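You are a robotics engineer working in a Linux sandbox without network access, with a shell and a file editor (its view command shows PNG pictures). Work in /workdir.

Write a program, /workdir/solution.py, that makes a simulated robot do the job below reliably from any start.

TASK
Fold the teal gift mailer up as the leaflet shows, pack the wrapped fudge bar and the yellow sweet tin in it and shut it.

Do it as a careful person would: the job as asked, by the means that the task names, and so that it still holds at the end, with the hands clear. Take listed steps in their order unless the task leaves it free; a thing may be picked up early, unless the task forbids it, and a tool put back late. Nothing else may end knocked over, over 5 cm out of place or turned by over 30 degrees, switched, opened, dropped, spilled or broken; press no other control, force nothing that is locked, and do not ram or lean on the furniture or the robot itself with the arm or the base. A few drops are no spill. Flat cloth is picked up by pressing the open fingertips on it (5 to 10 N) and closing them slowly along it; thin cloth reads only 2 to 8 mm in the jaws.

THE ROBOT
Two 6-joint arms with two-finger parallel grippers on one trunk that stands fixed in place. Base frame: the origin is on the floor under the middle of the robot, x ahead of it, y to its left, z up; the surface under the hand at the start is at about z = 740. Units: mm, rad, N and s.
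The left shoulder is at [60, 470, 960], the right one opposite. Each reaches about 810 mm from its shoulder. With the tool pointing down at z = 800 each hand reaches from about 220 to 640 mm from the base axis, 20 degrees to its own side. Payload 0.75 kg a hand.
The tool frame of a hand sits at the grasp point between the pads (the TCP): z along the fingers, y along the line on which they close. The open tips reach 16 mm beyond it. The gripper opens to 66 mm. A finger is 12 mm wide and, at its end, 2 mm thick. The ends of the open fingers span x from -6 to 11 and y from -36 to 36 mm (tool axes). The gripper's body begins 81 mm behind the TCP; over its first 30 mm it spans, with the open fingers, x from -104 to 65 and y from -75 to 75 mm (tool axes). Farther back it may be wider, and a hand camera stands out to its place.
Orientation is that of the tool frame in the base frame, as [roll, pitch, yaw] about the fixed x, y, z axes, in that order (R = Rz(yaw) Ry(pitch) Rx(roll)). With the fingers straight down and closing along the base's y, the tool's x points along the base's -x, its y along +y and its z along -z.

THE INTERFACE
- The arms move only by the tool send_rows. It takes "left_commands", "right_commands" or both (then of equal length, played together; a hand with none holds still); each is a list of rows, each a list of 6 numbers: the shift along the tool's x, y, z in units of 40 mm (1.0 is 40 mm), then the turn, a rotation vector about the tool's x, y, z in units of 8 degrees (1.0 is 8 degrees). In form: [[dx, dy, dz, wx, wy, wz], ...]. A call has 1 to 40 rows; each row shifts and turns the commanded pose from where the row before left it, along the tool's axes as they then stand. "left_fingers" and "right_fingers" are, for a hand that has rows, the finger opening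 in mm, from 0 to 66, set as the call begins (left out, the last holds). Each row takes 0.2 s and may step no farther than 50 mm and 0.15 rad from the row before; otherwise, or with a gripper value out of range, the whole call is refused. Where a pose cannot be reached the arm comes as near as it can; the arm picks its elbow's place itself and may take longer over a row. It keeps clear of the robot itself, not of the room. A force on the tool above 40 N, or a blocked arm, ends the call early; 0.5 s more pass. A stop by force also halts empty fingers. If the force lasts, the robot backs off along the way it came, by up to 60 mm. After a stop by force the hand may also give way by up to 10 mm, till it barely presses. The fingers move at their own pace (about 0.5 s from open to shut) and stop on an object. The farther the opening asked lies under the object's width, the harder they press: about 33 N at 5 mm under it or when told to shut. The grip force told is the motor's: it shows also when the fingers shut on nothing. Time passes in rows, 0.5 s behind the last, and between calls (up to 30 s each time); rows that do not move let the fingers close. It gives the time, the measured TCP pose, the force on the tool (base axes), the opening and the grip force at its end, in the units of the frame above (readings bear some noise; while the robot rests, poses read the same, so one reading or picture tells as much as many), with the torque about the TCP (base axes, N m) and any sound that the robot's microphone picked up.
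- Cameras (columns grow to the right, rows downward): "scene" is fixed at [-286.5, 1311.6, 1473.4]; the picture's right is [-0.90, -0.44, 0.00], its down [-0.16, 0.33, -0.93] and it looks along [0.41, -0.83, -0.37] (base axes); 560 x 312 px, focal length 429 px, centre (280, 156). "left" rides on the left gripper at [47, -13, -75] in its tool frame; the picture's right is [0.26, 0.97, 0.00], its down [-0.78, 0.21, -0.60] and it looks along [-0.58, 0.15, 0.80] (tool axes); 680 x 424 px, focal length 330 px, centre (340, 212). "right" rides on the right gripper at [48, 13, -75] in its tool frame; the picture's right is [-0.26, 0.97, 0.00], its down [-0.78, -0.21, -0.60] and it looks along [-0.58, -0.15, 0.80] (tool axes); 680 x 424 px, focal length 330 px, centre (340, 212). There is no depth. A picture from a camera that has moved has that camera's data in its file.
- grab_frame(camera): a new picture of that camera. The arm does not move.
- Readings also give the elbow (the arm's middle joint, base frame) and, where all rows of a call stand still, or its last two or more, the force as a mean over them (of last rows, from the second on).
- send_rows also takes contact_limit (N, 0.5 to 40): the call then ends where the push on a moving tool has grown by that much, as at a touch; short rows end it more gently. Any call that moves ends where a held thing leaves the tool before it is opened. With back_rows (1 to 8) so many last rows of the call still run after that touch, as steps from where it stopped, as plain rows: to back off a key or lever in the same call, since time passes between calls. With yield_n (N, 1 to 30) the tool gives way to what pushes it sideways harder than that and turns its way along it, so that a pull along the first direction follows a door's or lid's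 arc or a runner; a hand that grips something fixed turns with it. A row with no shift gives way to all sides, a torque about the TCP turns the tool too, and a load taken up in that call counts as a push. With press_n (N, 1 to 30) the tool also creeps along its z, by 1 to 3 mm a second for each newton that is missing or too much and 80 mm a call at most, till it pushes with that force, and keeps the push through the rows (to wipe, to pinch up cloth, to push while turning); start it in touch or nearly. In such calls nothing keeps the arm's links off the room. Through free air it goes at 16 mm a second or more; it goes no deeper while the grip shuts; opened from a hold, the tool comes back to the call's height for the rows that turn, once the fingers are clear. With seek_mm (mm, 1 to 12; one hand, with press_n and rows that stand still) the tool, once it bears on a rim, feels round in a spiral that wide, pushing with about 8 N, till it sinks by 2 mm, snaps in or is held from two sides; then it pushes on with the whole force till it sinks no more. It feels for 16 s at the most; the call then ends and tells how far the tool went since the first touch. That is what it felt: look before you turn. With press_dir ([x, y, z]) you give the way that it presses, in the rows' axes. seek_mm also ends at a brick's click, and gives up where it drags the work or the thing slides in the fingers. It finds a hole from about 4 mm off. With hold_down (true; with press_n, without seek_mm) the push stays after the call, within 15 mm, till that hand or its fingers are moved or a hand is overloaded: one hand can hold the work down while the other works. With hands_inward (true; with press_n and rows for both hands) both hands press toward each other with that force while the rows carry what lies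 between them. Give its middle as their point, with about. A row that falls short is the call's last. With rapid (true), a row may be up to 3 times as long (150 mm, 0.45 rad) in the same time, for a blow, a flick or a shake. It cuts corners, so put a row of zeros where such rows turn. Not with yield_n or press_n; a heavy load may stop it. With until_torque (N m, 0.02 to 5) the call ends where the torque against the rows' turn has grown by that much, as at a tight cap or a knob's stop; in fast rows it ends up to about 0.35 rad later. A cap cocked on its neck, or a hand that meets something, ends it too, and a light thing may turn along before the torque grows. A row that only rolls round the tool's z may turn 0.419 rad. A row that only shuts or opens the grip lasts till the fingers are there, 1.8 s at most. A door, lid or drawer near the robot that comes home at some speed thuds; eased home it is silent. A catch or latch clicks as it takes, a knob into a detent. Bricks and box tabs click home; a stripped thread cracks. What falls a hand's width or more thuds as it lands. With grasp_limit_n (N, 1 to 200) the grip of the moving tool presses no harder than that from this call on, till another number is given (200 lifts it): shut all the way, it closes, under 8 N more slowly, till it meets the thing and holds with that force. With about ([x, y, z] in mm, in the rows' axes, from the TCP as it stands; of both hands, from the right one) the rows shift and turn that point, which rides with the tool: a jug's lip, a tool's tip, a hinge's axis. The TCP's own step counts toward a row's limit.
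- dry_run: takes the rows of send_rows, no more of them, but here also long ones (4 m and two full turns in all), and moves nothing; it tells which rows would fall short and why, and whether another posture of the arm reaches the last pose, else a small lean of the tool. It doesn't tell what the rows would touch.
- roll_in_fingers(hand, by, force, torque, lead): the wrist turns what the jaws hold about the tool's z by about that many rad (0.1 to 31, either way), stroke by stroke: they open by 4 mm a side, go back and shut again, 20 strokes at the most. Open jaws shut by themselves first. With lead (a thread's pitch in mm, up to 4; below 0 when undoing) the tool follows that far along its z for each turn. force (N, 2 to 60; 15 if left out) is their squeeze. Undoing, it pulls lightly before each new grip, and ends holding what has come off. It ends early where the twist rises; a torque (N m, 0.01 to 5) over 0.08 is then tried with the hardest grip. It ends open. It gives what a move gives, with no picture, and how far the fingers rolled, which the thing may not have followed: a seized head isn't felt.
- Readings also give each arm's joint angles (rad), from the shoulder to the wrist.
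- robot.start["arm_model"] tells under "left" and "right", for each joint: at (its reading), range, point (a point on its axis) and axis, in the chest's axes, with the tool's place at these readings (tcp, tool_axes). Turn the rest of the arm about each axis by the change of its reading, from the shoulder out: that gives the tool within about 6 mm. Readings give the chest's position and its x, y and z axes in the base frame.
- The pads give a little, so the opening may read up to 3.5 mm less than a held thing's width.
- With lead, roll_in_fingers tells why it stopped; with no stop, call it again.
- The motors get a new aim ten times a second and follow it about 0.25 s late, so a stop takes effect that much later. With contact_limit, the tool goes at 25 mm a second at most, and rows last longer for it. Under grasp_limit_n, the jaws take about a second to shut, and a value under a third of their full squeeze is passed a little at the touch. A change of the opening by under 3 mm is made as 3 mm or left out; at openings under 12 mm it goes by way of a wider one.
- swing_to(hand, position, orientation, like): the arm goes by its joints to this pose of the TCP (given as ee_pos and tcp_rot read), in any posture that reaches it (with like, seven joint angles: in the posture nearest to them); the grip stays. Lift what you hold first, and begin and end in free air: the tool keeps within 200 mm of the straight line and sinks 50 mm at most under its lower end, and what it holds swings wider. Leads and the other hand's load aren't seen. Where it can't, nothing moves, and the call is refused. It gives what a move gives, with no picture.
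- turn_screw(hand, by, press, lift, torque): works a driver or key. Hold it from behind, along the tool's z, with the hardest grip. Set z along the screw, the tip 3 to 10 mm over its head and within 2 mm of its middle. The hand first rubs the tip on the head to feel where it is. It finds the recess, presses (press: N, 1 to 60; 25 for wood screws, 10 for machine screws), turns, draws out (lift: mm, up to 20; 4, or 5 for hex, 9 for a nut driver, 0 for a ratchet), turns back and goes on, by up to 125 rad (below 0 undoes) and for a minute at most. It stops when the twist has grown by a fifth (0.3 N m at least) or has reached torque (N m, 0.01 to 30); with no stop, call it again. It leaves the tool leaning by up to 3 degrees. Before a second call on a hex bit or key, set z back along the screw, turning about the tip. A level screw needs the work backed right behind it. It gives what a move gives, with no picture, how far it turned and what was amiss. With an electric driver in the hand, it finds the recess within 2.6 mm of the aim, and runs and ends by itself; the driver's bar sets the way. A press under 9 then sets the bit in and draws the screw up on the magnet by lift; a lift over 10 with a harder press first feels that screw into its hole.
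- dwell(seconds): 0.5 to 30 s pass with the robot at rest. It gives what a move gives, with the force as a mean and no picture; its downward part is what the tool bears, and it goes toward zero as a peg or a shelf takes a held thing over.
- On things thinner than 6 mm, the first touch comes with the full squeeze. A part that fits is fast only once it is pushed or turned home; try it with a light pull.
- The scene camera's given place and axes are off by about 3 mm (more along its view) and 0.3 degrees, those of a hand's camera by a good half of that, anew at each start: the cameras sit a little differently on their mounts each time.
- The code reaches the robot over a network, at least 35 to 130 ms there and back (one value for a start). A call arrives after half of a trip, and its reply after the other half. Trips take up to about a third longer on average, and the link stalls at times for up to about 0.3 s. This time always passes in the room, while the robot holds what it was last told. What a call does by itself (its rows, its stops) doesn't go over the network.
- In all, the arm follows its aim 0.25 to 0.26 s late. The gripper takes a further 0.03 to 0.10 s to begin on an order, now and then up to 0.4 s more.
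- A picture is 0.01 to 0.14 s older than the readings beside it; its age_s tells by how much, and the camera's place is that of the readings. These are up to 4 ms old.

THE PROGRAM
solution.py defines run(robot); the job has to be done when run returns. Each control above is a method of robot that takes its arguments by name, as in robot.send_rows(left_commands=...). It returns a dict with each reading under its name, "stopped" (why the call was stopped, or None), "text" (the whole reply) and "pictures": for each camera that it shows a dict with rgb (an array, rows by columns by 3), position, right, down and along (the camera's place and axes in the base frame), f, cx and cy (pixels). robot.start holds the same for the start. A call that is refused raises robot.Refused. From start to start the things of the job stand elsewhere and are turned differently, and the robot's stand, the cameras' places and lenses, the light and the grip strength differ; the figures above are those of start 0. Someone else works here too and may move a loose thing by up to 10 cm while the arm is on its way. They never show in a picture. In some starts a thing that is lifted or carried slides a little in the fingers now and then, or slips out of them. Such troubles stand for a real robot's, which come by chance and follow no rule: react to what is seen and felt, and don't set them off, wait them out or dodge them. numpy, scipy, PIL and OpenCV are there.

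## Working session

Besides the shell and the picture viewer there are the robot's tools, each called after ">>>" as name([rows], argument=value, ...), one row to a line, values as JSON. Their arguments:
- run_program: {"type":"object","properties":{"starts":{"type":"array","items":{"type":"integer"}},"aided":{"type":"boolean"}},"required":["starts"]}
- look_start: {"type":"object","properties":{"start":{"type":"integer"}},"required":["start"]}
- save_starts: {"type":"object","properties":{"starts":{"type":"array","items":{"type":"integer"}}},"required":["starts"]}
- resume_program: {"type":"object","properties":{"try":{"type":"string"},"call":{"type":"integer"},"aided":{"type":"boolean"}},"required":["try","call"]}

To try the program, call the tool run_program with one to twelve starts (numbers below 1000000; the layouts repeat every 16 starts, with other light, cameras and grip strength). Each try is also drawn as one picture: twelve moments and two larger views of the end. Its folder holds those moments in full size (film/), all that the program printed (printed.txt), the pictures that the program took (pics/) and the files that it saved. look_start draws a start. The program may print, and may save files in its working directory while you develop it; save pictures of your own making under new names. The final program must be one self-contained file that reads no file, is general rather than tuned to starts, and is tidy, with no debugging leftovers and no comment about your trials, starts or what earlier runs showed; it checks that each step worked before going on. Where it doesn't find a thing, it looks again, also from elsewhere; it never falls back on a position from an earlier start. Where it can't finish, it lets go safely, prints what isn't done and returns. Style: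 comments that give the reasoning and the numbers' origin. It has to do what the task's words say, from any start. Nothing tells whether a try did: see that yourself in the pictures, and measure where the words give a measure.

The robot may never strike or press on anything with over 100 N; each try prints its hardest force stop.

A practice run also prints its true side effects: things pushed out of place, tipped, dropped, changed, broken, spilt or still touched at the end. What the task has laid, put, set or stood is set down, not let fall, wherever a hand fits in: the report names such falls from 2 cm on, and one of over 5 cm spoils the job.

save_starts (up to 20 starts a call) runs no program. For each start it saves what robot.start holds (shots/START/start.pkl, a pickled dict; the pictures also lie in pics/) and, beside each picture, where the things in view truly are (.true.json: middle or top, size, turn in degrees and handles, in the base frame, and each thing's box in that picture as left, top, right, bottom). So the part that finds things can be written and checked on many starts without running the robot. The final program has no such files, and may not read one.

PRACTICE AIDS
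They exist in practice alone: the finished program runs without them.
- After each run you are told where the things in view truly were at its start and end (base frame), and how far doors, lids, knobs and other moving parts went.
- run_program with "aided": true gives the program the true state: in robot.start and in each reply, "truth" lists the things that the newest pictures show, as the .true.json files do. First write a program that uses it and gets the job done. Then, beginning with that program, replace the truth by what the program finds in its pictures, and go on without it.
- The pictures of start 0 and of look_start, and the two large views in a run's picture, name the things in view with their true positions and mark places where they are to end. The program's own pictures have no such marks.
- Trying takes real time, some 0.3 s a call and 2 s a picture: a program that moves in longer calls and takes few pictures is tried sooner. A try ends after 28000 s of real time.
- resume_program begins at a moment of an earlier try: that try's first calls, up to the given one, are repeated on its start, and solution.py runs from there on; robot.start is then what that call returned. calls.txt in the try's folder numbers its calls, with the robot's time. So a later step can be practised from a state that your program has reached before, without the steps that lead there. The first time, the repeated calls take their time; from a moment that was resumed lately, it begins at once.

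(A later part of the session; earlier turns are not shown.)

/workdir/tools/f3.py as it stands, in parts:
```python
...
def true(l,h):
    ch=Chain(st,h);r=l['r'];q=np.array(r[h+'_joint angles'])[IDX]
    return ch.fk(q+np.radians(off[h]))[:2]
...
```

```bash
cd /workdir && cat src/e_work.py src/dev.py exp/e3.py build.py
```

```text
# ---------------------------------------------------------------- working on the mailer

def finger_at(point, R, sign, opening):
    """The pose that puts the tip of one finger (sign: its side along the tool's y) at a point."""
    return Pose(np.asarray(point, float) - R[:, 1] * sign * opening / 2, R)


def locate_flat(rig, hand, guess):
    """The flat blank's pose from one picture taken where the hand is."""
    pic = rig.look(hand)
    camera = hand.camera(pic["q"])
    view = view_of_blank(pic, guess.inv() @ camera)
    if view is None:
        return None
    seen, whiten = view

    def residual(x):
        c = flat(*x).inv() @ camera
        return whiten @ np.r_[c.p - seen.p, 300 * rotvec(c.R @ seen.R.T)]

    return flat(*least_squares(residual, (*guess.p[:2], guess.yaw())).x)


def slide(rig, hand, box, goal, press=4.0):
    """Slide the mailer by pressing both open fingertips on its floor."""
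    on = Pose((0, 0, CARD), DOWN)
    rig.place({hand: hand.arc(box @ on.moved(UP * 30))}, fingers={hand: 66})
    rig.move({hand: box @ on.moved(-UP * press)}, 40)
    rig.move({hand: goal @ on.moved(-UP * press)}, 50)
    rig.move({hand: goal @ on.moved(UP * 30)}, 40)


# ======== development harness
import pickle, copy, os
MOCK = False
np.set_printoptions(suppress=True, linewidth=200, precision=1)
SHORT = {'front wall':'FW','back wall':'BW','lid':'LID','tuck flap':'TF','outer wall':'O','wall top':'T','inner wall':'I','front ear':'FE','back ear':'BE','lid wing':'W'}
ORDER = 'FW BW LID TF lO lT lI lFE lBE lW rO rT rI rFE rBE rW'.split()
class Spy:
    """counts calls, keeps the state after each for resuming, logs the truth"""
    def __init__(s, robot, n=0):
        s.robot, s.start, s.Refused, s.n, s.states, s.rig, s.truth, s.log, s.pics = robot, robot.start, robot.Refused, n, {}, None, robot.start.get('truth'), [], []
    def __getattr__(s, name):
        f = getattr(s.robot, name)
        def call(**k):
            r = f(**k); s.n += 1
            if r.get('truth'): s.truth = r['truth']
            if r.get('stopped'): print('   STOP', s.n, r['stopped'][:150])
            for line in r['text'].splitlines():
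                if 'sound' in line or 'heard' in line or 'short' in line: print('   ', s.n, line[:200])
            s.log.append((s.n, name, {a: b for a, b in r.items() if a not in ('pictures', 'text')}))
            if name == 'grab_frame': s.pics.append((s.n, k['camera'], {a: b for a, b in r['pictures'][k['camera']].items()}, s.truth))
            return r
        return call
def angles(truth):
    out = {}
    for t in truth or []:
        if 'now' in t:
            n = t['name'].replace('teal gift mailer ', ''); p = ''
            if n.startswith(('left', 'right')): p, n = n[0], n.split(' ', 1)[1]
            out[p + SHORT[n]] = t['now']
    return out
def true_box(truth):
    m = [t for t in truth or [] if t['name'] == 'teal gift mailer']
    return m[0] if m else None
def say(rig, tag='', box=None, hands=()):
    s = rig.robot; a = angles(s.truth); m = true_box(s.truth)
    line = '%d %s' % (s.n, tag)
    for h in hands: line += ' %s%s e%s' % (h.name[0], (box.inv() @ h.tip().p).round().astype(int), (box.R.T @ h.error()).round().astype(int))
    line += ' | ' + ' '.join('%s %.0f' % (k, a[k]) for k in ORDER if k in a and abs(a[k]) > .5)
    if m: line += ' | %d,%d,%d' % (m['centre'][0], m['centre'][1], m['yaw'] + 90) + (' tilt %s' % m['tilt'] if m['tilt'] else '')
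    print(line)
def mark(rig, name, **extra):
    s = rig.robot
    s.states[name] = copy.deepcopy(dict(n=s.n, hands=[{k: (dict(v.__dict__) if isinstance(v, (Pose, Chain)) else v) for k, v in h.__dict__.items()} for h in rig.hands], extra=extra))
    print('mark', name, s.n)
def plain(x):
    if isinstance(x, Pose): return {'__pose__': (x.p, x.R)}
    if isinstance(x, Hand): return x.name
    if isinstance(x, dict): return {k: plain(v) for k, v in x.items()}
    if isinstance(x, (list, tuple)): return type(x)(plain(v) for v in x)
    return x
def unplain(x):
    if isinstance(x, dict): return Pose(*x['__pose__']) if '__pose__' in x else {k: unplain(v) for k, v in x.items()}
    if isinstance(x, (list, tuple)): return type(x)(unplain(v) for v in x)
    return x
def restore(robot, st):
    rig = Rig.__new__(Rig); rig.robot = Spy(robot, st['n']); hs = []
    for d in st['hands']:
        h = Hand.__new__(Hand)
        for k, v in d.items():
            if k == 'chain': c = Chain.__new__(Chain); c.__dict__.update(v); v = c
            elif isinstance(v, dict) and set(v) == {'p', 'R'}: v = Pose(v['p'], v['R'])
            setattr(h, k, v)
        hs.append(h)
    rig.left, rig.right = rig.hands = tuple(hs); rig.reply = robot.start
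    return rig, st['extra']
def run(robot):
    import traceback, base64
    if STATE: rig, extra = restore(robot, unplain(pickle.loads(base64.b64decode(STATE))))
    else: rig, extra = Rig(Spy(robot)), {}
    try: experiment(rig, **extra)
    except Exception: print(traceback.format_exc()[-900:])
    pickle.dump(plain(rig.robot.states), open('states.pkl', 'wb'))
    pickle.dump((rig.robot.log, rig.robot.pics), open('log.pkl', 'wb'))
def lift(rig,H,box,hinge,out,radius,ang,tilt=50,o=30,push=4,start=0,log=True):
    hinge,out=vec(*hinge,0),vec(*out,0)
    z=-out*sind(tilt)-UP*cosd(tilt); y=-out*cosd(tilt)+UP*sind(tilt); x=np.cross(y,z); sg=-1
    if x[0]>.5 or (abs(x[0])<.5 and x[1]*H.side<0): x,y,sg=-x,-y,1
    Rh=np.array([x,y,z]).T
    f=lambda r,a,dz=0: box@finger_at(hinge+out*r*cosd(a)+UP*(r*sind(a)+1.8+dz),Rh,sg,o)
    rig.place({H:H.arc(f(radius+8,0,6),lowest=750) if H.goal().gap(f(radius,0))[1]>.3 else f(radius+8,0,6)},fingers={H:o})
    rig.move({H:f(radius+8,0,-1.5)},15); say(rig,'touch',box,[H])
    rig.move({H:f(radius-push,0,0.3)},15); say(rig,'push',box,[H])
    for a in np.arange(15,ang+1,15):
        rig.move({H:[f(radius-push,b) for b in (a-10,a-5,a)]},20); say(rig,'a%d'%a,box,[H])
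    rig.move({H:f(radius+25,ang)},20); say(rig,'off',box,[H])
    return f
def experiment(rig,box):
    L,R=rig.hands
    hold=Pose((0,10,CARD),rx(-25)@rz(90)@DOWN)
    rig.place({L:L.arc(box@hold.moved(UP*80))},fingers={L:60})
    rig.place({L:box@hold.moved(UP*8)},60)
    rig.move({L:box@hold.moved(-UP*5)},20)
    mark(rig,'held',box=box)
    f=lift(rig,R,box,(0,-153),(0,-1),62,45)
    rig.look(R)
    rig.take(rig.robot.dwell(seconds=5)) if not MOCK else 0; say(rig,'5s')
    rig.move({R:f(radius:=90,0,10)},60)
    rig.move({R:f(45,8)},40); say(rig,'under',box,[R])
    for a in (30,60,90,120,150):
        rig.move({R:[f(45,b) for b in np.arange(a-25,a+1,5)]},40); say(rig,'a%d'%a,box,[R])
        rig.move({R:[f(45,b) for b in np.arange(a,a-61,-5) if b>7]},60); say(rig,'  back')
        rig.move({R:[f(45,b) for b in np.arange(a-60,a+1,5) if b>7]},60)
    rig.look(R)
#!/usr/bin/env python3
"""build.py exp.py [run mark]: solution.py = library + harness + experiment"""
import sys,glob,pickle,base64
src=''.join(open(f).read() for f in sorted(glob.glob('/workdir/src/[a-z]_*.py')))
state=''
if len(sys.argv)>2:
    d=glob.glob('/workdir/runs/'+sys.argv[2]+'*')[0]
    st=pickle.load(open(d+'/states.pkl','rb'))[sys.argv[3]]; state=base64.b64encode(pickle.dumps(st)).decode(); print('resume',d.split('/')[-1],st['n'])
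open('/workdir/solution.py','w').write(src+open('/workdir/src/dev.py').read()+'STATE=%r\n'%state+open(sys.argv[1]).read())
compile(open('/workdir/solution.py').read(),'s','exec')
```

```bash
cd /workdir && cat src/c_blank.py src/d_survey.py tools/mock.py tools/mont.py; cat exp/e2.py; ls runs; ls shots/8 shots/8/pics
```

```text
# ---------------------------------------------------------------- the flat blank
# The mailer's frame: origin under the middle of its floor, x toward the lid, y to the left.

CARD = 2.8
# Left half of the blank's outline in mm, measured in rectified pictures.
HALF_OUTLINE = np.array([
    (272, 0), (272, 50), (270.3, 58), (265.6, 65.1), (258.4, 69.8), (250, 71.5), (218.5, 71.5), (218.5, 76.7),
    (211.5, 76.7), (194, 128), (161.5, 128), (150, 120.5), (140, 113), (130, 103), (122, 91), (118, 80),
    (117.5, 76.7), (114.2, 76.7), (114.2, 85), (112, 85), (111, 109), (97.5, 133), (60, 133), (56.5, 129),
    (56.5, 85), (54.3, 85), (54.3, 149.3), (50.3, 149.3), (50.3, 156), (48, 215), (-48, 215), (-50.3, 156),
    (-50.3, 149.3), (-54.3, 149.3), (-54.3, 85), (-56.5, 85), (-56.5, 129), (-60, 133), (-97.5, 133),
    (-111, 109), (-112, 85), (-114.2, 85), (-114.2, 10), (-107, 7), (-104, 0)], float)
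OUTLINE = np.vstack([HALF_OUTLINE, (HALF_OUTLINE * (1, -1))[-2:0:-1]])


def tealness(rgb):
    """About 0.5 on the card and -0.2 on the wood, whatever the light."""
    f = rgb.astype("f4") + 6
    return (f[..., 1] + f[..., 2] - 2 * f[..., 0]) / f.sum(-1)


def project(points, camera, pic):
    """Pixels (array indices) and depths of points, for a camera pose in their frame."""
    c = (np.asarray(points, float) - camera.p) @ camera.R
    depth = np.maximum(c[..., 2:], 1.0)
    return c[..., :2] / depth * pic["f"] + (pic["cx"] - 0.5, pic["cy"] - 0.5), c[..., 2]


def rays(pixels, pic):
    uv = (np.asarray(pixels, float) + 0.5 - (pic["cx"], pic["cy"])) / pic["f"]
    return np.c_[uv, np.ones(len(uv))]


def on_plane(directions, camera, height):
    d = directions @ camera.R.T
    return camera.p + d * ((height - camera.p[2]) / np.minimum(d[:, 2], -0.05))[:, None]


def pixels_of(mask, most):
    v, u = np.nonzero(mask)
    pick = np.linspace(0, len(u) - 1, min(most, len(u))).astype(int)
    return np.c_[u[pick], v[pick]]


def finger_corners(sign, opening):
    """Corners of a finger's hull in the tool frame, measured with the other hand's camera."""
    out = []
    for z, x0, x1, y0, y1 in ((16, -2, 8.5, 0, 1.5), (-40, -19, 22, 3.5, 22), (-68, -28, 32, 5, 27)):
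        out += [(x, sign * (opening / 2 + y), z) for x in (x0, x1) for y in (y0, y1)]
    return np.array(out)


def finger_mask(pic, margin=9):
    """Where a hand camera's own fingers hide the view."""
    mask = np.zeros(pic["rgb"].shape[:2], "u1")
    if "hand" in pic:
        for sign in (1, -1):
            uv, _ = project(finger_corners(sign, pic["opening"]), pic["hand"].mount, pic)
            cv2.fillConvexPoly(mask, cv2.convexHull(np.clip(uv, -5000, 5000).astype("i4")), 1)
        mask = cv2.dilate(mask, cv2.getStructuringElement(cv2.MORPH_ELLIPSE, (2 * margin + 1,) * 2))
    return mask > 0


def card_and_wood(pic):
    """Masks of the mailer (without the leaflet's small drawings) and of what clearly is not card."""
    soft = cv2.GaussianBlur(pic["rgb"], (0, 0), 1.2)
    teal, bright, seen = tealness(soft), soft.max(-1), ~finger_mask(pic)
    card = ndi.binary_opening((teal > 0.25) & (bright > 30) & seen, np.ones((3, 3)))
    labels, _ = ndi.label(card)
    sizes = np.bincount(labels.ravel())
    sizes[0] = 0
    return (sizes > 0.1 * sizes.max())[labels] & card, (teal < -0.05) & (bright > 50) & seen


def outline_distance():
    """Signed distance to the blank's outline, as a function of points in its frame."""
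    mask = np.zeros((900, 900), "u1")
    cv2.fillPoly(mask, [np.round((OUTLINE[:, ::-1] + 450) * 16).astype("i4")], 1, shift=4)
    field = ndi.distance_transform_edt(1 - mask) - ndi.distance_transform_edt(mask)
    return lambda p: ndi.map_coordinates(field, (p[:, :2] + 450).T, order=1, mode="nearest")


DISTANCE = outline_distance()


def blank_rays(pic):
    """Rays through the card's rim, through the card, and through the wood around it."""
    card, wood = card_and_wood(pic)
    rim = card & ~ndi.binary_erosion(card, border_value=1) & ndi.binary_dilation(wood, iterations=4)
    around = wood & (ndi.distance_transform_edt(~card) < 40)
    return [rays(pixels_of(m, n), pic) for m, n in ((rim, 300), (card, 200), (around, 200))]


def misfit(rim, card, wood):
    return np.r_[DISTANCE(rim), np.maximum(DISTANCE(card), 0), np.minimum(DISTANCE(wood), 0)]


def search_blank(pic, camera):
    """Best pose of the flat blank for one picture, from no guess; with its mean misfit in mm."""
    points = [on_plane(r, camera, TABLE + CARD) for r in blank_rays(pic)]
    if len(points[0]) < 100:
        return None, np.inf
    middle = np.median(points[1], 0)

    def residual(x):
        back = flat(*x).inv()
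        return misfit(*(back @ p for p in points))

    seeds = [(*(middle - rz(yaw) @ (dx, dy, 0))[:2], yaw)
             for yaw in range(-180, 180, 12) for dx in range(-60, 181, 30) for dy in range(-120, 121, 30)]
    seeds.sort(key=lambda x: np.minimum(np.abs(residual(x)), 40).mean())
    fits = [least_squares(residual, x, loss="cauchy", f_scale=6, max_nfev=25).x for x in seeds[:5]]
    scores = [np.minimum(np.abs(residual(x)), 20).mean() for x in fits]
    return flat(*fits[int(np.argmin(scores))]), min(scores)


def nudged(camera, x):
    """A camera pose shifted by x[:3] mm and turned by x[3:] / 300 rad, which moves the view alike."""
    return Pose(camera.p + x[:3], rot(x[3:] / 300) @ camera.R)


def rim_points(step=3.0):
    points, normals = [], []
    for a, b in zip(OUTLINE, np.roll(OUTLINE, -1, 0)):
        along, length = unit(b - a), np.linalg.norm(b - a)
        for u in np.arange(2, length - 1.9, step):
            points.append((*(a + along * u), CARD))
            normals.append((along[1], -along[0], 0))
    return np.array(points), np.array(normals)


def find_rim(pic, camera, points, normals, reach):
    """Where card turns to wood along each normal, within reach pixels of where it is expected."""
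    uv, depth = project(points, camera, pic)
    along = project(points + np.cross(normals, UP), camera, pic)[0] - uv
    across = np.c_[along[:, 1], -along[:, 0]] / np.maximum(np.linalg.norm(along, axis=1), 1e-6)[:, None]
    across *= np.sign(((project(points + normals, camera, pic)[0] - uv) * across).sum(1))[:, None]
    steps = np.arange(-reach - 3, reach + 3.01, 0.5)
    grid = (uv[:, None] + across[:, None] * steps[:, None]).astype("f4")
    line = cv2.remap(cv2.GaussianBlur(pic["rgb"].astype("f4"), (0, 0), 0.7), grid, None, cv2.INTER_LINEAR)
    hidden = cv2.remap(finger_mask(pic).astype("u1"), grid, None, cv2.INTER_NEAREST, borderValue=1).any(1)
    teal, colour = tealness(line), line[..., 1:].mean(-1) - line[..., 0]
    half = (colour[:, :2].mean(1) + colour[:, -2:].mean(1)) / 2
    k, i = np.argmax(colour < half[:, None], 1).clip(1), np.arange(len(uv))
    offset = steps[k - 1] + 0.5 * (colour[i, k - 1] - half) / (colour[i, k - 1] - colour[i, k] + 1e-6)
    good = (depth > 0) & ~hidden & (teal[:, 0] > 0.2) & (teal[:, -1] < 0) & (np.abs(offset) <= reach)
    return points[good], (uv + across * offset[:, None])[good], across[good]


def view_of_blank(pic, camera):
    """Refine a camera pose in the flat blank's frame. Returns it with its whitening matrix, or None."""
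    directions = blank_rays(pic)
    if len(directions[0]) < 100:
        return None

    def rough(x):
        cam = nudged(camera, x)
        return np.r_[misfit(*(on_plane(d, cam, CARD) for d in directions)), x[:3] / 5, x[3:] / 8]

    x = np.zeros(6)
    for scale in (20, 6, 2):
        x = least_squares(rough, x, loss="cauchy", f_scale=scale, x_scale=5, max_nfev=25).x
    camera = nudged(camera, x)
    for reach in (8, 4, 2.5):
        points, found, across = find_rim(pic, camera, *rim_points(), reach)
        if len(points) < 100:
            return None
        fit = least_squares(lambda x: ((project(points, nudged(camera, x), pic)[0] - found) * across).sum(1),
                            np.zeros(6), loss="cauchy", f_scale=reach / 5)
        camera = nudged(camera, fit.x)
    if np.median(np.abs(fit.fun)) > 0.8:
        return None
    # Errors along one edge go together, so they count as 1.5 px each; the readings add 0.5 mm.
    spread = np.linalg.inv(fit.jac.T @ fit.jac + 1e-4 * np.eye(6)) * 1.5 ** 2 + np.diag([0.25] * 3 + [0.1] * 3)
    return camera, np.linalg.cholesky(np.linalg.inv(spread)).T


# Likely size of an arm's errors: six joint zeros, the camera's shift and turn on its mount (the
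# task sheet's figures), and the shift of the arm's foot.
ERROR_SPREAD = np.r_[np.radians([1, 0.7, 0.7, 3, 3, 3]), [2] * 3, np.radians([0.25] * 3), [2.5] * 2]


def calibrate(hands, views, guesses):
    """Fit joint zeros, camera mounts and the blank's poses to views (picture, camera, whitening, which pose).

    Returns the blank's poses and each view's misfit in standard deviations.
    """
    def apply(x):
        for hand, y in zip(hands, x[:28].reshape(2, 14) * ERROR_SPREAD):
            hand.zero, hand.shift = y[:6], vec(y[12], y[13], 0)
            hand.mount = Pose(hand.mount0.p + y[6:9], rot(y[9:12]) @ hand.mount0.R)
        return [flat(*b) for b in x[28:].reshape(-1, 3)]

    def residual(x):
        blanks, out = apply(x), []
        for pic, seen, whiten, which in views:
            camera = blanks[which].inv() @ pic["hand"].camera(pic["q"])
            out.append(whiten @ np.r_[camera.p - seen.p, 300 * rotvec(camera.R @ seen.R.T)])
        return np.r_[np.ravel(out), x[:28]]

    start = np.r_[np.zeros(28), np.ravel([(*g.p[:2], g.yaw()) for g in guesses])]
    fit = least_squares(residual, start, loss="soft_l1", f_scale=2, max_nfev=25)
    return apply(fit.x), np.linalg.norm(fit.fun[:-28].reshape(-1, 6), axis=1)


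# ---------------------------------------------------------------- finding the blank, calibrating the arms

AIRSPACE = (250, -270, 860), (450, 200, 1050)     # for looking round: clear of the robot's platform and the leaflet


def parked(hand):
    """Out of the other hand's way, high enough for the lid and the leaflet."""
    return Pose((300, hand.side * 300 - 80, 1030), DOWN)


def viewpoint(hand, target, R, distance):
    """The fingertip pose with axes R whose camera looks at target from so far."""
    camera = target - R @ hand.mount.R[:, 2] * distance
    return Pose(camera + R @ (TIP - hand.mount.p), R)


def overlook(hand, target, distance, yaw=0):
    """The steepest view of target that the arm reaches."""
    for pitch in (30, 20, 10, 0, -10, -20):
        pose = viewpoint(hand, target, rz(yaw) @ ry(pitch) @ DOWN, distance)
        pose.p = np.clip(pose.p, *AIRSPACE)
        q, err = hand.solve(pose)
        if err < 0.5 and q[2] > 0.3:
            break
    return hand.tip(q)


def find_blank(rig):
    """A first idea of where the blank lies: the scene camera tells the right hand where to look."""
    scene = rig.robot.start["pictures"]["scene"]
    guess, _ = search_blank(scene, camera_pose(scene))
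    spots = [vec(380, y, TABLE) for y in (-150, 0, -280)]      # a sweep over the table, if that fails
    for spot in ([guess @ (40, 0, 0)] if guess else []) + spots:
        pose = overlook(rig.right, spot, 370)
        rig.move({rig.left: rig.left.arc(parked(rig.left)), rig.right: rig.right.arc(pose)}, free=True, rest=2)
        pic = rig.look(rig.right)
        found, score = search_blank(pic, rig.right.camera(pic["q"]))
        if score < 5 and card_and_wood(pic)[0].sum() > 25000:     # half of the blank, at this distance
            return found
    raise Failed("the mailer was not found")


def plan_views(hand, target, count):
    """Joint angles of the views of target that together tell the most about the arm's errors."""
    options = []
    for yaw in range(-105, 106, 30):
        for pitch in (-25, 0, 25, 50):
            for roll in (-40, -15, 15, 40):
                R = rz(yaw) @ ry(pitch) @ rx(roll) @ DOWN
                pose = viewpoint(hand, target, R, 270)
                pose.p = np.clip(pose.p, *AIRSPACE)
                camera = Pose(pose @ -TIP, R) @ hand.mount
                sight = (target - camera.p) @ camera.R
                if sight[2] < 0.95 * np.linalg.norm(sight) or unit(target - camera.p)[2] > -0.62:
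                    continue
                q, err = hand.solve(pose)
                wrist = hand.chain.links(q)[1][4]
                if err < 0.5 and q[2] > 0.35 and q[4] > 0.4 and abs(q[5]) < 2.6 and wrist[2] > 950:
                    options.append((q, view_jacobian(hand, q, target)))
    knowledge, chosen = np.eye(14), []
    while options and len(chosen) < count:
        best = max(range(len(options)), key=lambda i: np.linalg.slogdet(knowledge + options[i][1].T @ options[i][1])[1])
        q, jac = options.pop(best)
        knowledge += jac.T @ jac
        chosen.append(q)
    tour = [hand.aim]
    while chosen:
        tour.append(chosen.pop(int(np.argmin([np.abs(q - tour[-1]).max() for q in chosen]))))
    return tour[1:]


def view_jacobian(hand, q, target):
    """How each of an arm's errors shifts (mm) and turns (0.3 degrees) the target in the camera's eyes."""
    tool, points, axes = hand.chain.links(q)
    eye, none = tool @ hand.mount.p, np.zeros(3)
    columns = [np.r_[np.cross(a, target - p), a] for p, a in zip(points, axes)]
    columns += [np.r_[a, none] for a in tool.R.T] + [np.r_[np.cross(a, target - eye), a] for a in tool.R.T]
    columns += [np.r_[a, none] for a in np.eye(3)[:2]]
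    return np.array(columns).T * ERROR_SPREAD * np.repeat([1, 200], 3)[:, None]


def survey(rig):
    """Calibrate both arms on the flat blank and return its pose."""
    guesses, views = [find_blank(rig)], []
    for hand in (rig.right, rig.left):
        other = rig.other(hand)
        rig.move({other: other.arc(parked(other))}, 200, free=True)
        for q in plan_views(hand, guesses[-1] @ (35, 0, 0), 7):
            rig.move({hand: hand.arc(hand.tip(q), lowest=850)}, 200, free=True, rest=3)
            pic = rig.look(hand)
            view = view_of_blank(pic, guesses[-1].inv() @ hand.camera(pic["q"]))
            if view is None:
                continue
            views.append((pic, *view, len(guesses) - 1))
    blanks, errors = calibrate(rig.hands, views, guesses)
    print("calibration", len(views), errors.round(1))
    return blanks[-1]
"""kinematic dry run of solution.py: reach, joint limits, clearance of hands from table, platform and each other"""
import sys,pickle,json,os,io,contextlib; sys.path.insert(0,'/workdir')
import numpy as np, solution as S
from solution import *
from scipy.spatial import cKDTree
def boxpts(x,y,z,st=8):
    g=np.stack(np.meshgrid(*[np.linspace(a,b,max(2,int((b-a)/st)+1)) for a,b in (x,y,z)],indexing='ij'),-1)
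    m=np.ones(g.shape[:3],bool); m[1:-1,1:-1,1:-1]=False; return g[m]
def hand_points(side,opening):
    P={}
    f=[]
    for sg in (1,-1):
        c=finger_corners(sg,opening).reshape(3,4,3)
        for a,b in ((0,1),(1,2)):
            for u in np.linspace(0,1,12):
                q=c[a]*(1-u)+c[b]*u
                for v in np.linspace(0,1,5):
                    for w in (0,.5,1): f.append((q[0]*(1-v)+q[2]*v)*(1-w)+(q[1]*(1-v)+q[3]*v)*w)
    P['fingers']=np.array(f)
    P['rail']=np.vstack([boxpts((-30,22),(-75,75),(-112,-81)),boxpts((-25,25),(-opening/2-27,opening/2+27),(-85,-66)),boxpts((-30,25),(-35,35),(-180,-112))])
    P['d405']=np.vstack([boxpts((-104,-58),(-22,22),(-135,-84)),boxpts((-60,-30),(-15,15),(-135,-105))])
    P['cam']=np.vstack([boxpts((42,65),(-side*13-12,-side*13+12),(-98,-74)),boxpts((20,45),(-side*13-4,-side*13+4),(-96,-86))])
    P['wrist']=boxpts((-25,25),(-25,25),(-235,-180))
    return P
class Mock:
    Refused=Exception
    def __init__(s,start):
        s.start=start; s.ch={h:Chain(start,h) for h in ('left','right')}; s.q={h:s.ch[h].at.copy() for h in s.ch}; s.cmd={h:s.ch[h].tool for h in s.ch}; s.op={h:66 for h in s.ch}; s.t=0; s.n=0; s.hands=None; s.trace=[]
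    def reply(s):
        r=dict(stopped=None,text='',t=s.t)
        for h in s.ch:
            T=s.ch[h].fk(s.q[h]); r.update({h+'_ee_pos':T.p,h+'_tcp_rot':Rotation.from_matrix(T.R).as_euler('xyz'),h+'_joint angles':np.insert(s.q[h],2,0),h+'_opening':s.op[h],h+'_ft_force':[0,0,0],h+'_grip_force':0})
        return r
    def send_rows(s,**k):
        s.n+=1; n=max(len(k.get(h+'_commands',[])) for h in s.ch); warn={}
        for i in range(n):
            pts={}
            for h in s.ch:
                s.op[h]=k.get(h+'_fingers',s.op[h])
                if h+'_commands' in k:
                    r=np.array(k[h+'_commands'][i]); s.cmd[h]=s.cmd[h]@Pose(r[:3]*40,rot(r[3:]*np.radians(8))); q,e=s.ch[h].ik(s.cmd[h],s.q[h])
                    if e>2: warn[h+' short']=round(e)
                    if np.abs(q-s.q[h]).max()>.45: warn[h+' jump']=round(np.abs(q-s.q[h]).max(),2)
                    if abs(q[4])<.15: warn[h+' singular']=round(q[4],2)
                    if q[2]<.2: warn[h+' stretched']=round(q[2],2)
                    s.q[h]=q
                H=getattr(s.hands,h) if s.hands else None
                T=H.tool(s.q[h]) if H else s.ch[h].fk(s.q[h]); P=hand_points(1 if h=='left' else -1,s.op[h]); L=s.ch[h].links(s.q[h])[1]
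                W={a:T@b for a,b in P.items()}; W['fore']=(np.linspace(L[2],L[4],20)[:,None]+np.vstack([np.eye(3),-np.eye(3)])*25).reshape(-1,3)
                for a,p in W.items():
                    if a!='fingers' and p[:,2].min()<TABLE+8: warn[h+' '+a+' table']=min(warn.get(h+' '+a+' table',99),round(p[:,2].min()-TABLE))
                    d=np.maximum(p[:,0]-165,np.maximum(p[:,2]-835,770-p[:,2])).min()
                    if d<10: warn[h+' '+a+' platform']=min(warn.get(h+' '+a+' platform',99),round(d))
                pts[h]=np.vstack(list(W.values()))
            d=cKDTree(pts['left']).query(pts['right'],distance_upper_bound=40)[0].min()
            if d<15: warn['hands']=min(warn.get('hands',99),round(d))
            s.t+=.2
        s.t+=.55
        if warn: print('   !! call',s.n,warn)
        return s.reply()
    def grab_frame(s,camera):
        s.n+=1; pic=dict(s.start['pictures'][camera])
        if camera!='scene':
            h=getattr(s.hands,camera); c=s.ch[camera].fk(s.q[camera])@h.mount0; pic.update(position=c.p,right=c.R[:,0],down=c.R[:,1],along=c.R[:,2])
        return dict(stopped=None,text='',pictures={camera:pic})
def main(n):
    st=pickle.load(open(f'/workdir/shots/{n}/start.pkl','rb')); m=Mock(st)
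    t=[t for t in json.load(open(f'/workdir/shots/{n}/pics/000_scene.true.json'))['things'] if t['name']=='teal gift mailer'][0]
    S.survey=lambda rig: flat(*t['centre'][:2],t['yaw']+90)
    S.locate_flat=lambda rig,hand,guess: (rig.look(hand),guess)[1]
    S.MOCK=True
    if S.STATE:
        import base64; rig,extra=restore(m,unplain(pickle.loads(base64.b64decode(S.STATE)))); m.n=rig.robot.n
        for h in rig.hands: m.q[h.name]=h.aim.copy(); m.cmd[h.name]=h.command=h.chain.fk(h.aim); m.op[h.name]=h.opening; h.q=h.aim.copy()
    else: rig,extra=Rig(Spy(m)),{}
    for h in rig.hands: h.sag*=0;h.sag_load*=0;h.friction*=0;h.friction_load*=0
    m.hands=rig
    S.say=lambda rig,tag='',*a,**k: print(rig.robot.n,tag,end='; ')
    S.experiment(rig,**extra); print('\nmock time %.0f s, %d calls'%(m.t,m.n))
if __name__=='__main__': main(int(sys.argv[1]))
import sys
from PIL import Image, ImageDraw
# mont.py out cols scale [rot] files...
out=sys.argv[1]; cols=int(sys.argv[2]); sc=float(sys.argv[3]); fs=sys.argv[4:]
ims=[]
for f in fs:
    im=Image.open(f).convert('RGB')
    if ('_left' in f or '_right' in f) and 'film' not in f: im=im.rotate(180)
    im=im.resize((int(im.width*sc),int(im.height*sc)),Image.LANCZOS)
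    ImageDraw.Draw(im).text((3,3),f.split('/')[-1],fill=(255,0,0))
    ims.append(im)
w=max(i.width for i in ims);h=max(i.height for i in ims)
M=Image.new('RGB',(w*cols,h*((len(ims)+cols-1)//cols)))
for i,im in enumerate(ims): M.paste(im,((i%cols)*w,(i//cols)*h))
M.save(out)
def experiment(rig):
    box=survey(rig); L,R=rig.hands
    for h in rig.hands: print(h.name,np.degrees(h.zero),h.mount.p-h.mount0.p,h.shift,h.sag*1000)
    print(box.p,box.yaw())
    rig.move({L:L.arc(parked(L))},free=True)
    mark(rig,'cal',box=box)
    goal=flat(375,-50,0)
    slide(rig,R,box,goal); say(rig,'slid',goal,[R])
    rig.move({R:R.arc(overlook(R,goal@(30,0,0),280))},free=True,rest=2)
    box=locate_flat(rig,R,goal); print(box.p,box.yaw())
    mark(rig,'slid',box=box)
    Rh=rx(50)@DOWN; o=30
    f=lambda y,z: box@finger_at((0,y,z),Rh,-1,o)
    hold=Pose((0,0,CARD),rx(-20)@rz(90)@DOWN)
    rig.place({R:R.arc(f(-228,60)),L:L.arc(box@hold.moved(UP*80))},fingers={R:o,L:60})
    rig.place({R:f(-225,8),L:box@hold.moved(UP*8)},60)
    say(rig,'above',box,[L,R])
    rig.move({R:f(-225,-1.5),L:box@hold.moved(-UP*7)},20)
    rig.look(R); mark(rig,'edge',box=box)
    say(rig,'down',box,[L,R])
    for y in (-219,-215,-212,-209,-205,-200):
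        rig.move({R:f(y,-1.5)},20); say(rig,'y%d'%y,box,[R]); print(R.force)
    rig.look(R)
    for z in (2,6,12,20):
        rig.move({R:f(-200,z)},20); say(rig,'z%d'%z,box,[R])
    rig.look(R); rig.look(L)
002_start1
003_start5
004_start3
004_start8
004_start9
005_start3
006_start3
007_start8
008_start8
009_start8
shots/8:
pics
start.pkl

shots/8/pics:
000_left.json
000_left.png
000_left.true.json
000_right.json
000_right.png
000_right.true.json
000_scene.json
000_scene.png
000_scene.true.json
```

View /workdir/start0/pics/000_scene.png

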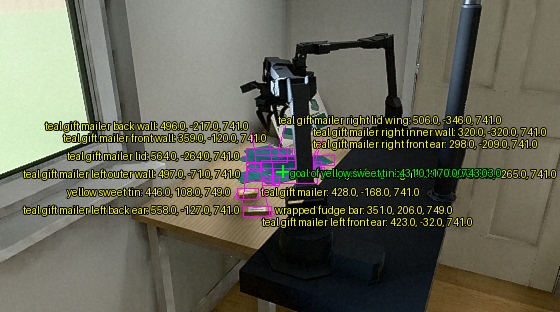

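```bash
cd /workdir && ls runs/008_start8 runs/008_start8/film runs/008_start8/pics | head -80; cat runs/008_start8/printed.txt; cat runs/009_start8/printed.txt; python3 -c "
import json
d=json.load(open('shots/8/pics/000_scene.true.json'))
for t in d['things']: print(t)
print([k for k in d if k!='things'])
" | cut -c1-420
```

```text
runs/008_start8:
calls.txt
film
film.png
log.pkl
pics
printed.txt
solution.py
states.pkl

runs/008_start8/film:
00_0s.png
01_6s.png
02_23s.png
03_30s.png
04_44s.png
05_50s.png
06_70s.png
07_75s.png
08_89s.png
09_94s.png
10_105s.png
11_105s.png

runs/008_start8/pics:
000_left.json
000_left.png
000_right.json
000_right.png
000_scene.json
000_scene.png
002_right.json
002_right.png
006_right.json
006_right.png
008_right.json
008_right.png
011_right.json
011_right.png
013_right.json
013_right.png
016_right.json
016_right.png
018_right.json
018_right.png
021_right.json
021_right.png
025_left.json
025_left.png
027_left.json
027_left.png
030_left.json
030_left.png
032_left.json
032_left.png
035_left.json
035_left.png
037_left.json
037_left.png
040_left.json
040_left.png
053_right.json
053_right.png
062_right.json
062_right.png
070_right.json
070_right.png
075_right.json
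075_right.png
076_left.json
076_left.png
calibration 14 [3.1 2.8 2.  2.2 1.5 1.8 2.9 3.3 2.5 2.5 2.1 3.8 2.6 2.1]
left [-0.6 -0.4  0.6  3.  -0.5 -0.3] [ 0.3 -0.4 -3.3] [0.  2.5 0. ] [  1.1   9.1  11.6  15.2  -4.3 -10.5]
right [-0.5 -0.1 -0.1  1.3  1.8 -2.6] [-0.6  0.5 -0.1] [-0.  -2.5  0. ] [ -19.7   -4.7  -10.9 -169.9   41.4   25.3]
[ 323.8 -102.3  740. ] 5.448028265790944
mark cal 33
40 slid r[ 3 -1 33] e[ 3 -1  0] |  | 368,-59,3
[363.9 -60.7 740. ] 2.4835132464074556
mark slid 42
47 above l[ 1  0 10] e[1 0 0] r[   0 -216   19] e[ 0 -1  0] |  | 368,-59,3
mark edge 49
49 down l[ 5 -4  5] e[ 5 -4  9] r[   1 -216   14] e[ 1 -1  4] |  | 370,-62,3
50 y-219 r[   3 -215   14] e[ 3 -6  4] |  | 370,-63,3
[-11.1 -10.1  18.9]
51 y-215 r[   5 -214   14] e[ 5 -8  4] |  | 370,-63,3
[ -6.8 -13.5  20. ]
52 y-212 r[   7 -212   14] e[  7 -10   4] |  | 370,-63,3
[ -6.8 -12.3  18.1]
53 y-209 r[   8 -211   14] e[  8 -11   4] |  | 370,-63,3
[ -8.6 -13.1  18. ]
54 y-205 r[  14 -208   14] e[ 14 -13   4] |  | 370,-61,3
[-2.6 -9.7 12.6]
55 y-200 r[  16 -205   14] e[ 16 -15   4] |  | 371,-58,4
[ -1.5 -11.2  11.3]
57 z2 r[  13 -203   15] e[ 13 -13   1] |  | 371,-57,4
58 z6 r[  11 -202   17] e[ 11 -12  -1] |  | 371,-56,4
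59 z12 r[  10 -202   22] e[ 10 -11  -1] | rT 3 rI 3 | 371,-56,4
60 z20 r[  10 -200   31] e[ 10 -10  -1] | rT 7 rI 7 | 371,-56,4
    43 left hand out of reach, approached as far as the arm can: row 7 (row 7: the arm would meet the other arm; short by 10.0 mm and 0.052 rad)
mark held 51
56 touch r[   0 -215   15] e[ 0 -1  3] |  | 368,-59,3
57 push r[   1 -201   15] e[1 1 1] |  | 367,-53,2
58 a15 r[   2 -199   30] e[2 0 1] |  | 367,-53,2
59 a30 r[   2 -194   44] e[2 0 1] |  | 367,-53,2
60 a45 r[   3 -186   57] e[ 3 -2  3] |  | 367,-53,2
61 off r[   1 -205   78] e[1 0 3] |  | 367,-53,2
63 5s |  | 367,-53,2
65 under r[  -2 -188   22] e[-2  0  2] |  | 367,-53,2
66 a30 r[   1 -182   37] e[1 0 1] |  | 367,-53,2
67   back |  | 367,-53,2
69 a60 r[   1 -166   56] e[1 0 4] |  | 367,-53,2
70   back |  | 367,-53,2
72 a90 r[  -1 -145   60] e[-1 -1  2] |  | 367,-53,2
73   back |  | 367,-53,2
75 a120 r[  -1 -123   54] e[-1 -2  2] |  | 367,-53,2
76   back |  | 367,-53,2
78 a150 r[   1 -105   38] e[1 0 2] |  | 367,-53,2
79   back |  | 367,-53,2
{'name': 'teal gift mailer', 'centre': [327.0, -101.0, 741.0], 'size': [176.0, 107.0, 3.0], 'yaw': -84.0, 'tilt': 0, 'foot_top_z': [740.0, 743.0], 'box': [242, 202, 314, 226]}
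{'name': 'wrapped fudge bar', 'centre': [305.0, 221.0, 749.0], 'size': [96.0, 36.0, 18.0], 'yaw': -18.0, 'tilt': 0, 'foot_top_z': [740.0, 758.0], 'box': [135, 244, 156, 257]}
{'name': 'teal gift mailer inside', 'top': [331.0, -100.0, 743.0], 'size': [132.0, 80.0], 'yaw': -84.0}
{'name': 'yellow sweet tin', 'centre': [497.0, 180.0, 749.0], 'size': [70.0, 46.0, 18.0], 'yaw': -5.0, 'tilt': 0, 'foot_top_z': [740.0, 758.0], 'box': [124, 207, 152, 229]}
{'name': 'teal gift mailer left inner wall', 'centre': [309.0, 84.0, 741.0], 'handles': [[306.0, 107.0, 741.0]], 'moves': 'turns', 'axis': [0.99, 0.1, 0.0], 'pivot': [312.0, 55.0, 741.0], 'now': 0.0, 'shut_open': [90.0, 0.0], 'box': [190, 231, 219, 242]}
{'name': 'teal gift mailer left wall top', 'centre': [312.0, 51.0, 741.0], 'moves': 'turns', 'axis': [0.99, 0.1, 0.0], 'pivot': [312.0, 48.0, 741.0], 'now': 0.0, 'shut_open': [90.0, 0.0]}
{'name': 'teal gift mailer left outer wall', 'centre': [315.0, 18.0, 741.0], 'moves': 'turns', 'axis': [0.99, 0.1, 0.0], 'pivot': [318.0, -13.0, 741.0], 'now': -0.0, 'shut_open': [90.0, 0.0], 'box': [217, 222, 248, 233]}
{'name': 'teal gift mailer left back ear', 'centre': [399.0, 16.0, 741.0], 'handles': [[393.0, 33.0, 741.0]], 'moves': 'turns', 'axis': [0.99, 0.1, 0.0], 'pivot': [403.0, -8.0, 741.0], 'now': 0.0, 'shut_open': [90.0, 0.0], 'box': [213, 213, 242, 227]}
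{'name': 'teal gift mailer right outer wall', 'centre': [339.0, -219.0, 741.0], 'moves': 'turns', 'axis': [-0.99, -0.1, 0.0], 'pivot': [336.0, -189.0, 741.0], 'now': -0.0, 'shut_open': [90.0, 0.0], 'box': [303, 196, 336, 208]}
{'name': 'teal gift mailer right front ear', 'centre': [256.0, -217.0, 741.0], 'handles': [[262.0, -234.0, 741.0]], 'moves': 'turns', 'axis': [-0.99, -0.1, 0.0], 'pivot': [252.0, -194.0, 741.0], 'now': -0.0, 'shut_open': [90.0, 0.0]}
{'name': 'teal gift mailer front wall', 'centre': [244.0, -109.0, 741.0], 'moves': 'turns', 'axis': [-0.1, 0.99, 0.0], 'pivot': [274.0, -106.0, 741.0], 'now': 0.0, 'shut_open': [90.0, 0.0]}
{'name': 'teal gift mailer right wall top', 'centre': [343.0, -253.0, 741.0], 'moves': 'turns', 'axis': [-0.99, -0.1, 0.0], 'pivot': [342.0, -249.0, 741.0], 'now': 0.0, 'shut_open': [90.0, 0.0]}
{'name': 'teal gift mailer right back ear', 'centre': [420.0, -200.0, 741.0], 'handles': [[418.0, -219.0, 741.0]], 'moves': 'turns', 'axis': [-0.99, -0.1, 0.0], 'pivot': [420.0, -177.0, 741.0], 'now': 0.0, 'shut_open': [90.0, 0.0], 'box': [287, 192, 314, 202]}
{'name': 'teal gift mailer back wall', 'centre': [411.0, -92.0, 741.0], 'moves': 'turns', 'axis': [0.1, -0.99, 0.0], 'pivot': [381.0, -95.0, 741.0], 'now': -0.0, 'shut_open': [90.0, 0.0], 'box': [228, 195, 301, 221]}
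{'name': 'teal gift mailer left lid wing', 'centre': [483.0, 15.0, 741.0], 'handles': [[492.0, 38.0, 741.0]], 'moves': 'turns', 'axis': [0.99, 0.1, 0.0], 'pivot': [484.0, -8.0, 741.0], 'now': 0.0, 'shut_open': [90.0, 0.0], 'box': [194, 199, 230, 213]}
{'name': 'teal gift mailer right inner wall', 'centre': [346.0, -286.0, 741.0], 'handles': [[348.0, -308.0, 741.0]], 'moves': 'turns', 'axis': [-0.99, -0.1, 0.0], 'pivot': [343.0, -256.0, 741.0], 'now': 0.0, 'shut_open': [90.0, 0.0], 'box': [324, 191, 355, 202]}
['time_s']
```

View /workdir/runs/008_start8/film.png

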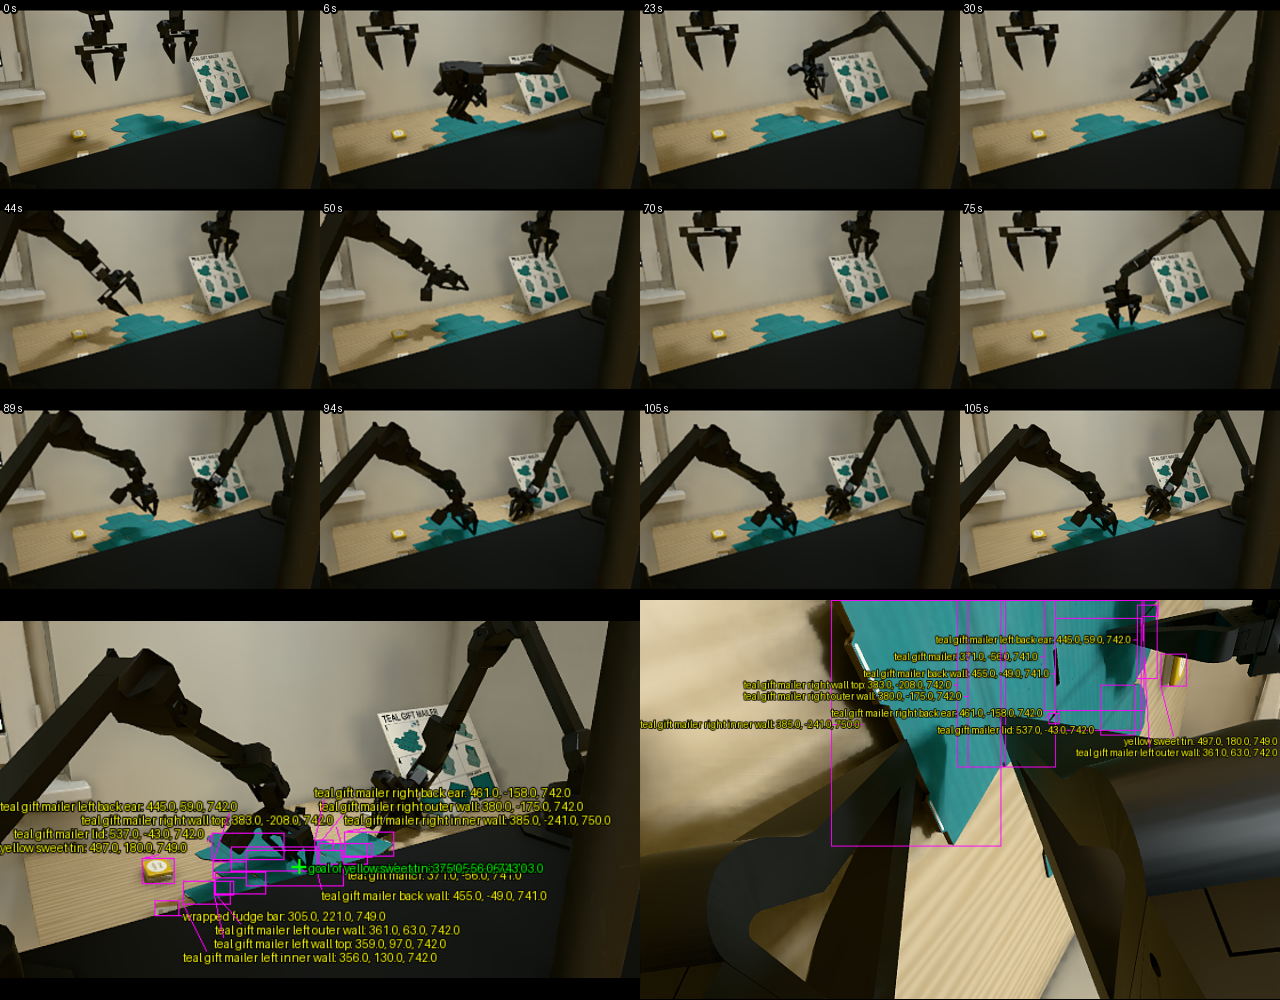

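```bash
cd /workdir && ls -lat v | head -30; python3 - <<'E'
import pickle
log,pics=pickle.load(open('runs/008_start8/log.pkl','rb'))
for t in log[-1][2]['truth']:
    print({k:v for k,v in t.items() if k!='box'})
E
```

```text
total 156436
-rw-r--r--  1 agent agent   1466530 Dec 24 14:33 a.png
drwxr-xr-x 10 agent agent      4096 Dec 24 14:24 ..
-rw-r--r--  1 agent agent 141103586 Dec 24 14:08 c1.pkl
drwxr-xr-x  2 agent agent      4096 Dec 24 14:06 .
-rw-r--r--  1 agent agent   1945492 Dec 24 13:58 b.png
-rw-r--r--  1 agent agent   2904693 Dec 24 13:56 m_left1.png
-rw-r--r--  1 agent agent   2737797 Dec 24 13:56 m_left0.png
-rw-r--r--  1 agent agent   2881459 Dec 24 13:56 m_right1.png
-rw-r--r--  1 agent agent   3028485 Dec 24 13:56 m_right0.png
-rw-r--r--  1 agent agent   2070416 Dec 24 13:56 m_scene1.png
-rw-r--r--  1 agent agent   2020281 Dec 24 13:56 m_scene0.png
{'name': 'teal gift mailer', 'centre': [371.0, -56.0, 741.0], 'size': [176.0, 107.0, 3.0], 'yaw': -86.0, 'tilt': 0, 'foot_top_z': [740.0, 743.0]}
{'name': 'wrapped fudge bar', 'centre': [305.0, 221.0, 749.0], 'size': [96.0, 36.0, 18.0], 'yaw': -18.0, 'tilt': 0, 'foot_top_z': [740.0, 758.0]}
{'name': 'teal gift mailer inside', 'top': [375.0, -56.0, 743.0], 'size': [132.0, 80.0], 'yaw': -86.0}
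{'name': 'yellow sweet tin', 'centre': [497.0, 180.0, 749.0], 'size': [70.0, 46.0, 18.0], 'yaw': -5.0, 'tilt': 0, 'foot_top_z': [740.0, 758.0]}
{'name': 'teal gift mailer right inner wall', 'centre': [385.0, -241.0, 750.0], 'handles': [[387.0, -262.0, 755.0]], 'moves': 'turns', 'axis': [-1.0, -0.08, 0.0], 'pivot': [383.0, -211.0, 742.0], 'now': 6.8, 'shut_open': [90.0, 0.0]}
{'name': 'teal gift mailer right wall top', 'centre': [383.0, -208.0, 742.0], 'moves': 'turns', 'axis': [-1.0, -0.08, 0.0], 'pivot': [382.0, -205.0, 742.0], 'now': 6.8, 'shut_open': [90.0, 0.0]}
{'name': 'teal gift mailer back wall', 'centre': [455.0, -49.0, 741.0], 'moves': 'turns', 'axis': [0.08, -1.0, 0.0], 'pivot': [424.0, -52.0, 741.0], 'now': -0.0, 'shut_open': [90.0, 0.0]}
{'name': 'teal gift mailer front wall', 'centre': [287.0, -62.0, 742.0], 'moves': 'turns', 'axis': [-0.08, 1.0, 0.0], 'pivot': [317.0, -60.0, 741.0], 'now': 0.1, 'shut_open': [90.0, 0.0]}
{'name': 'teal gift mailer right outer wall', 'centre': [380.0, -175.0, 742.0], 'moves': 'turns', 'axis': [-1.0, -0.08, 0.0], 'pivot': [378.0, -144.0, 741.0], 'now': 0.1, 'shut_open': [90.0, 0.0]}
{'name': 'teal gift mailer left outer wall', 'centre': [361.0, 63.0, 742.0], 'moves': 'turns', 'axis': [1.0, 0.08, 0.0], 'pivot': [364.0, 32.0, 741.0], 'now': 0.0, 'shut_open': [90.0, 0.0]}
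{'name': 'teal gift mailer left back ear', 'centre': [445.0, 59.0, 742.0], 'handles': [[439.0, 76.0, 742.0]], 'moves': 'turns', 'axis': [1.0, 0.08, 0.0], 'pivot': [449.0, 35.0, 741.0], 'now': 0.1, 'shut_open': [90.0, 0.0]}
{'name': 'teal gift mailer right back ear', 'centre': [461.0, -158.0, 742.0], 'handles': [[459.0, -176.0, 742.0]], 'moves': 'turns', 'axis': [-1.0, -0.08, 0.0], 'pivot': [462.0, -134.0, 741.0], 'now': 0.0, 'shut_open': [90.0, 0.0]}
{'name': 'teal gift mailer left front ear', 'centre': [280.0, 46.0, 742.0], 'handles': [[282.0, 64.0, 742.0]], 'moves': 'turns', 'axis': [1.0, 0.08, 0.0], 'pivot': [280.0, 22.0, 742.0], 'now': 0.0, 'shut_open': [90.0, 0.0]}
{'name': 'teal gift mailer lid', 'centre': [537.0, -43.0, 742.0], 'moves': 'turns', 'axis': [0.08, -1.0, 0.0], 'pivot': [485.0, -47.0, 741.0], 'now': 0.0, 'shut_open': [90.0, 0.0]}
{'name': 'teal gift mailer left inner wall', 'centre': [356.0, 130.0, 742.0], 'handles': [[354.0, 152.0, 742.0]], 'moves': 'turns', 'axis': [1.0, 0.08, 0.0], 'pivot': [359.0, 100.0, 742.0], 'now': 0.0, 'shut_open': [90.0, 0.0]}
{'name': 'teal gift mailer left lid wing', 'centre': [529.0, 56.0, 742.0], 'handles': [[538.0, 79.0, 742.0]], 'moves': 'turns', 'axis': [1.0, 0.08, 0.0], 'pivot': [529.0, 34.0, 742.0], 'now': 0.0, 'shut_open': [90.0, 0.0]}
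```

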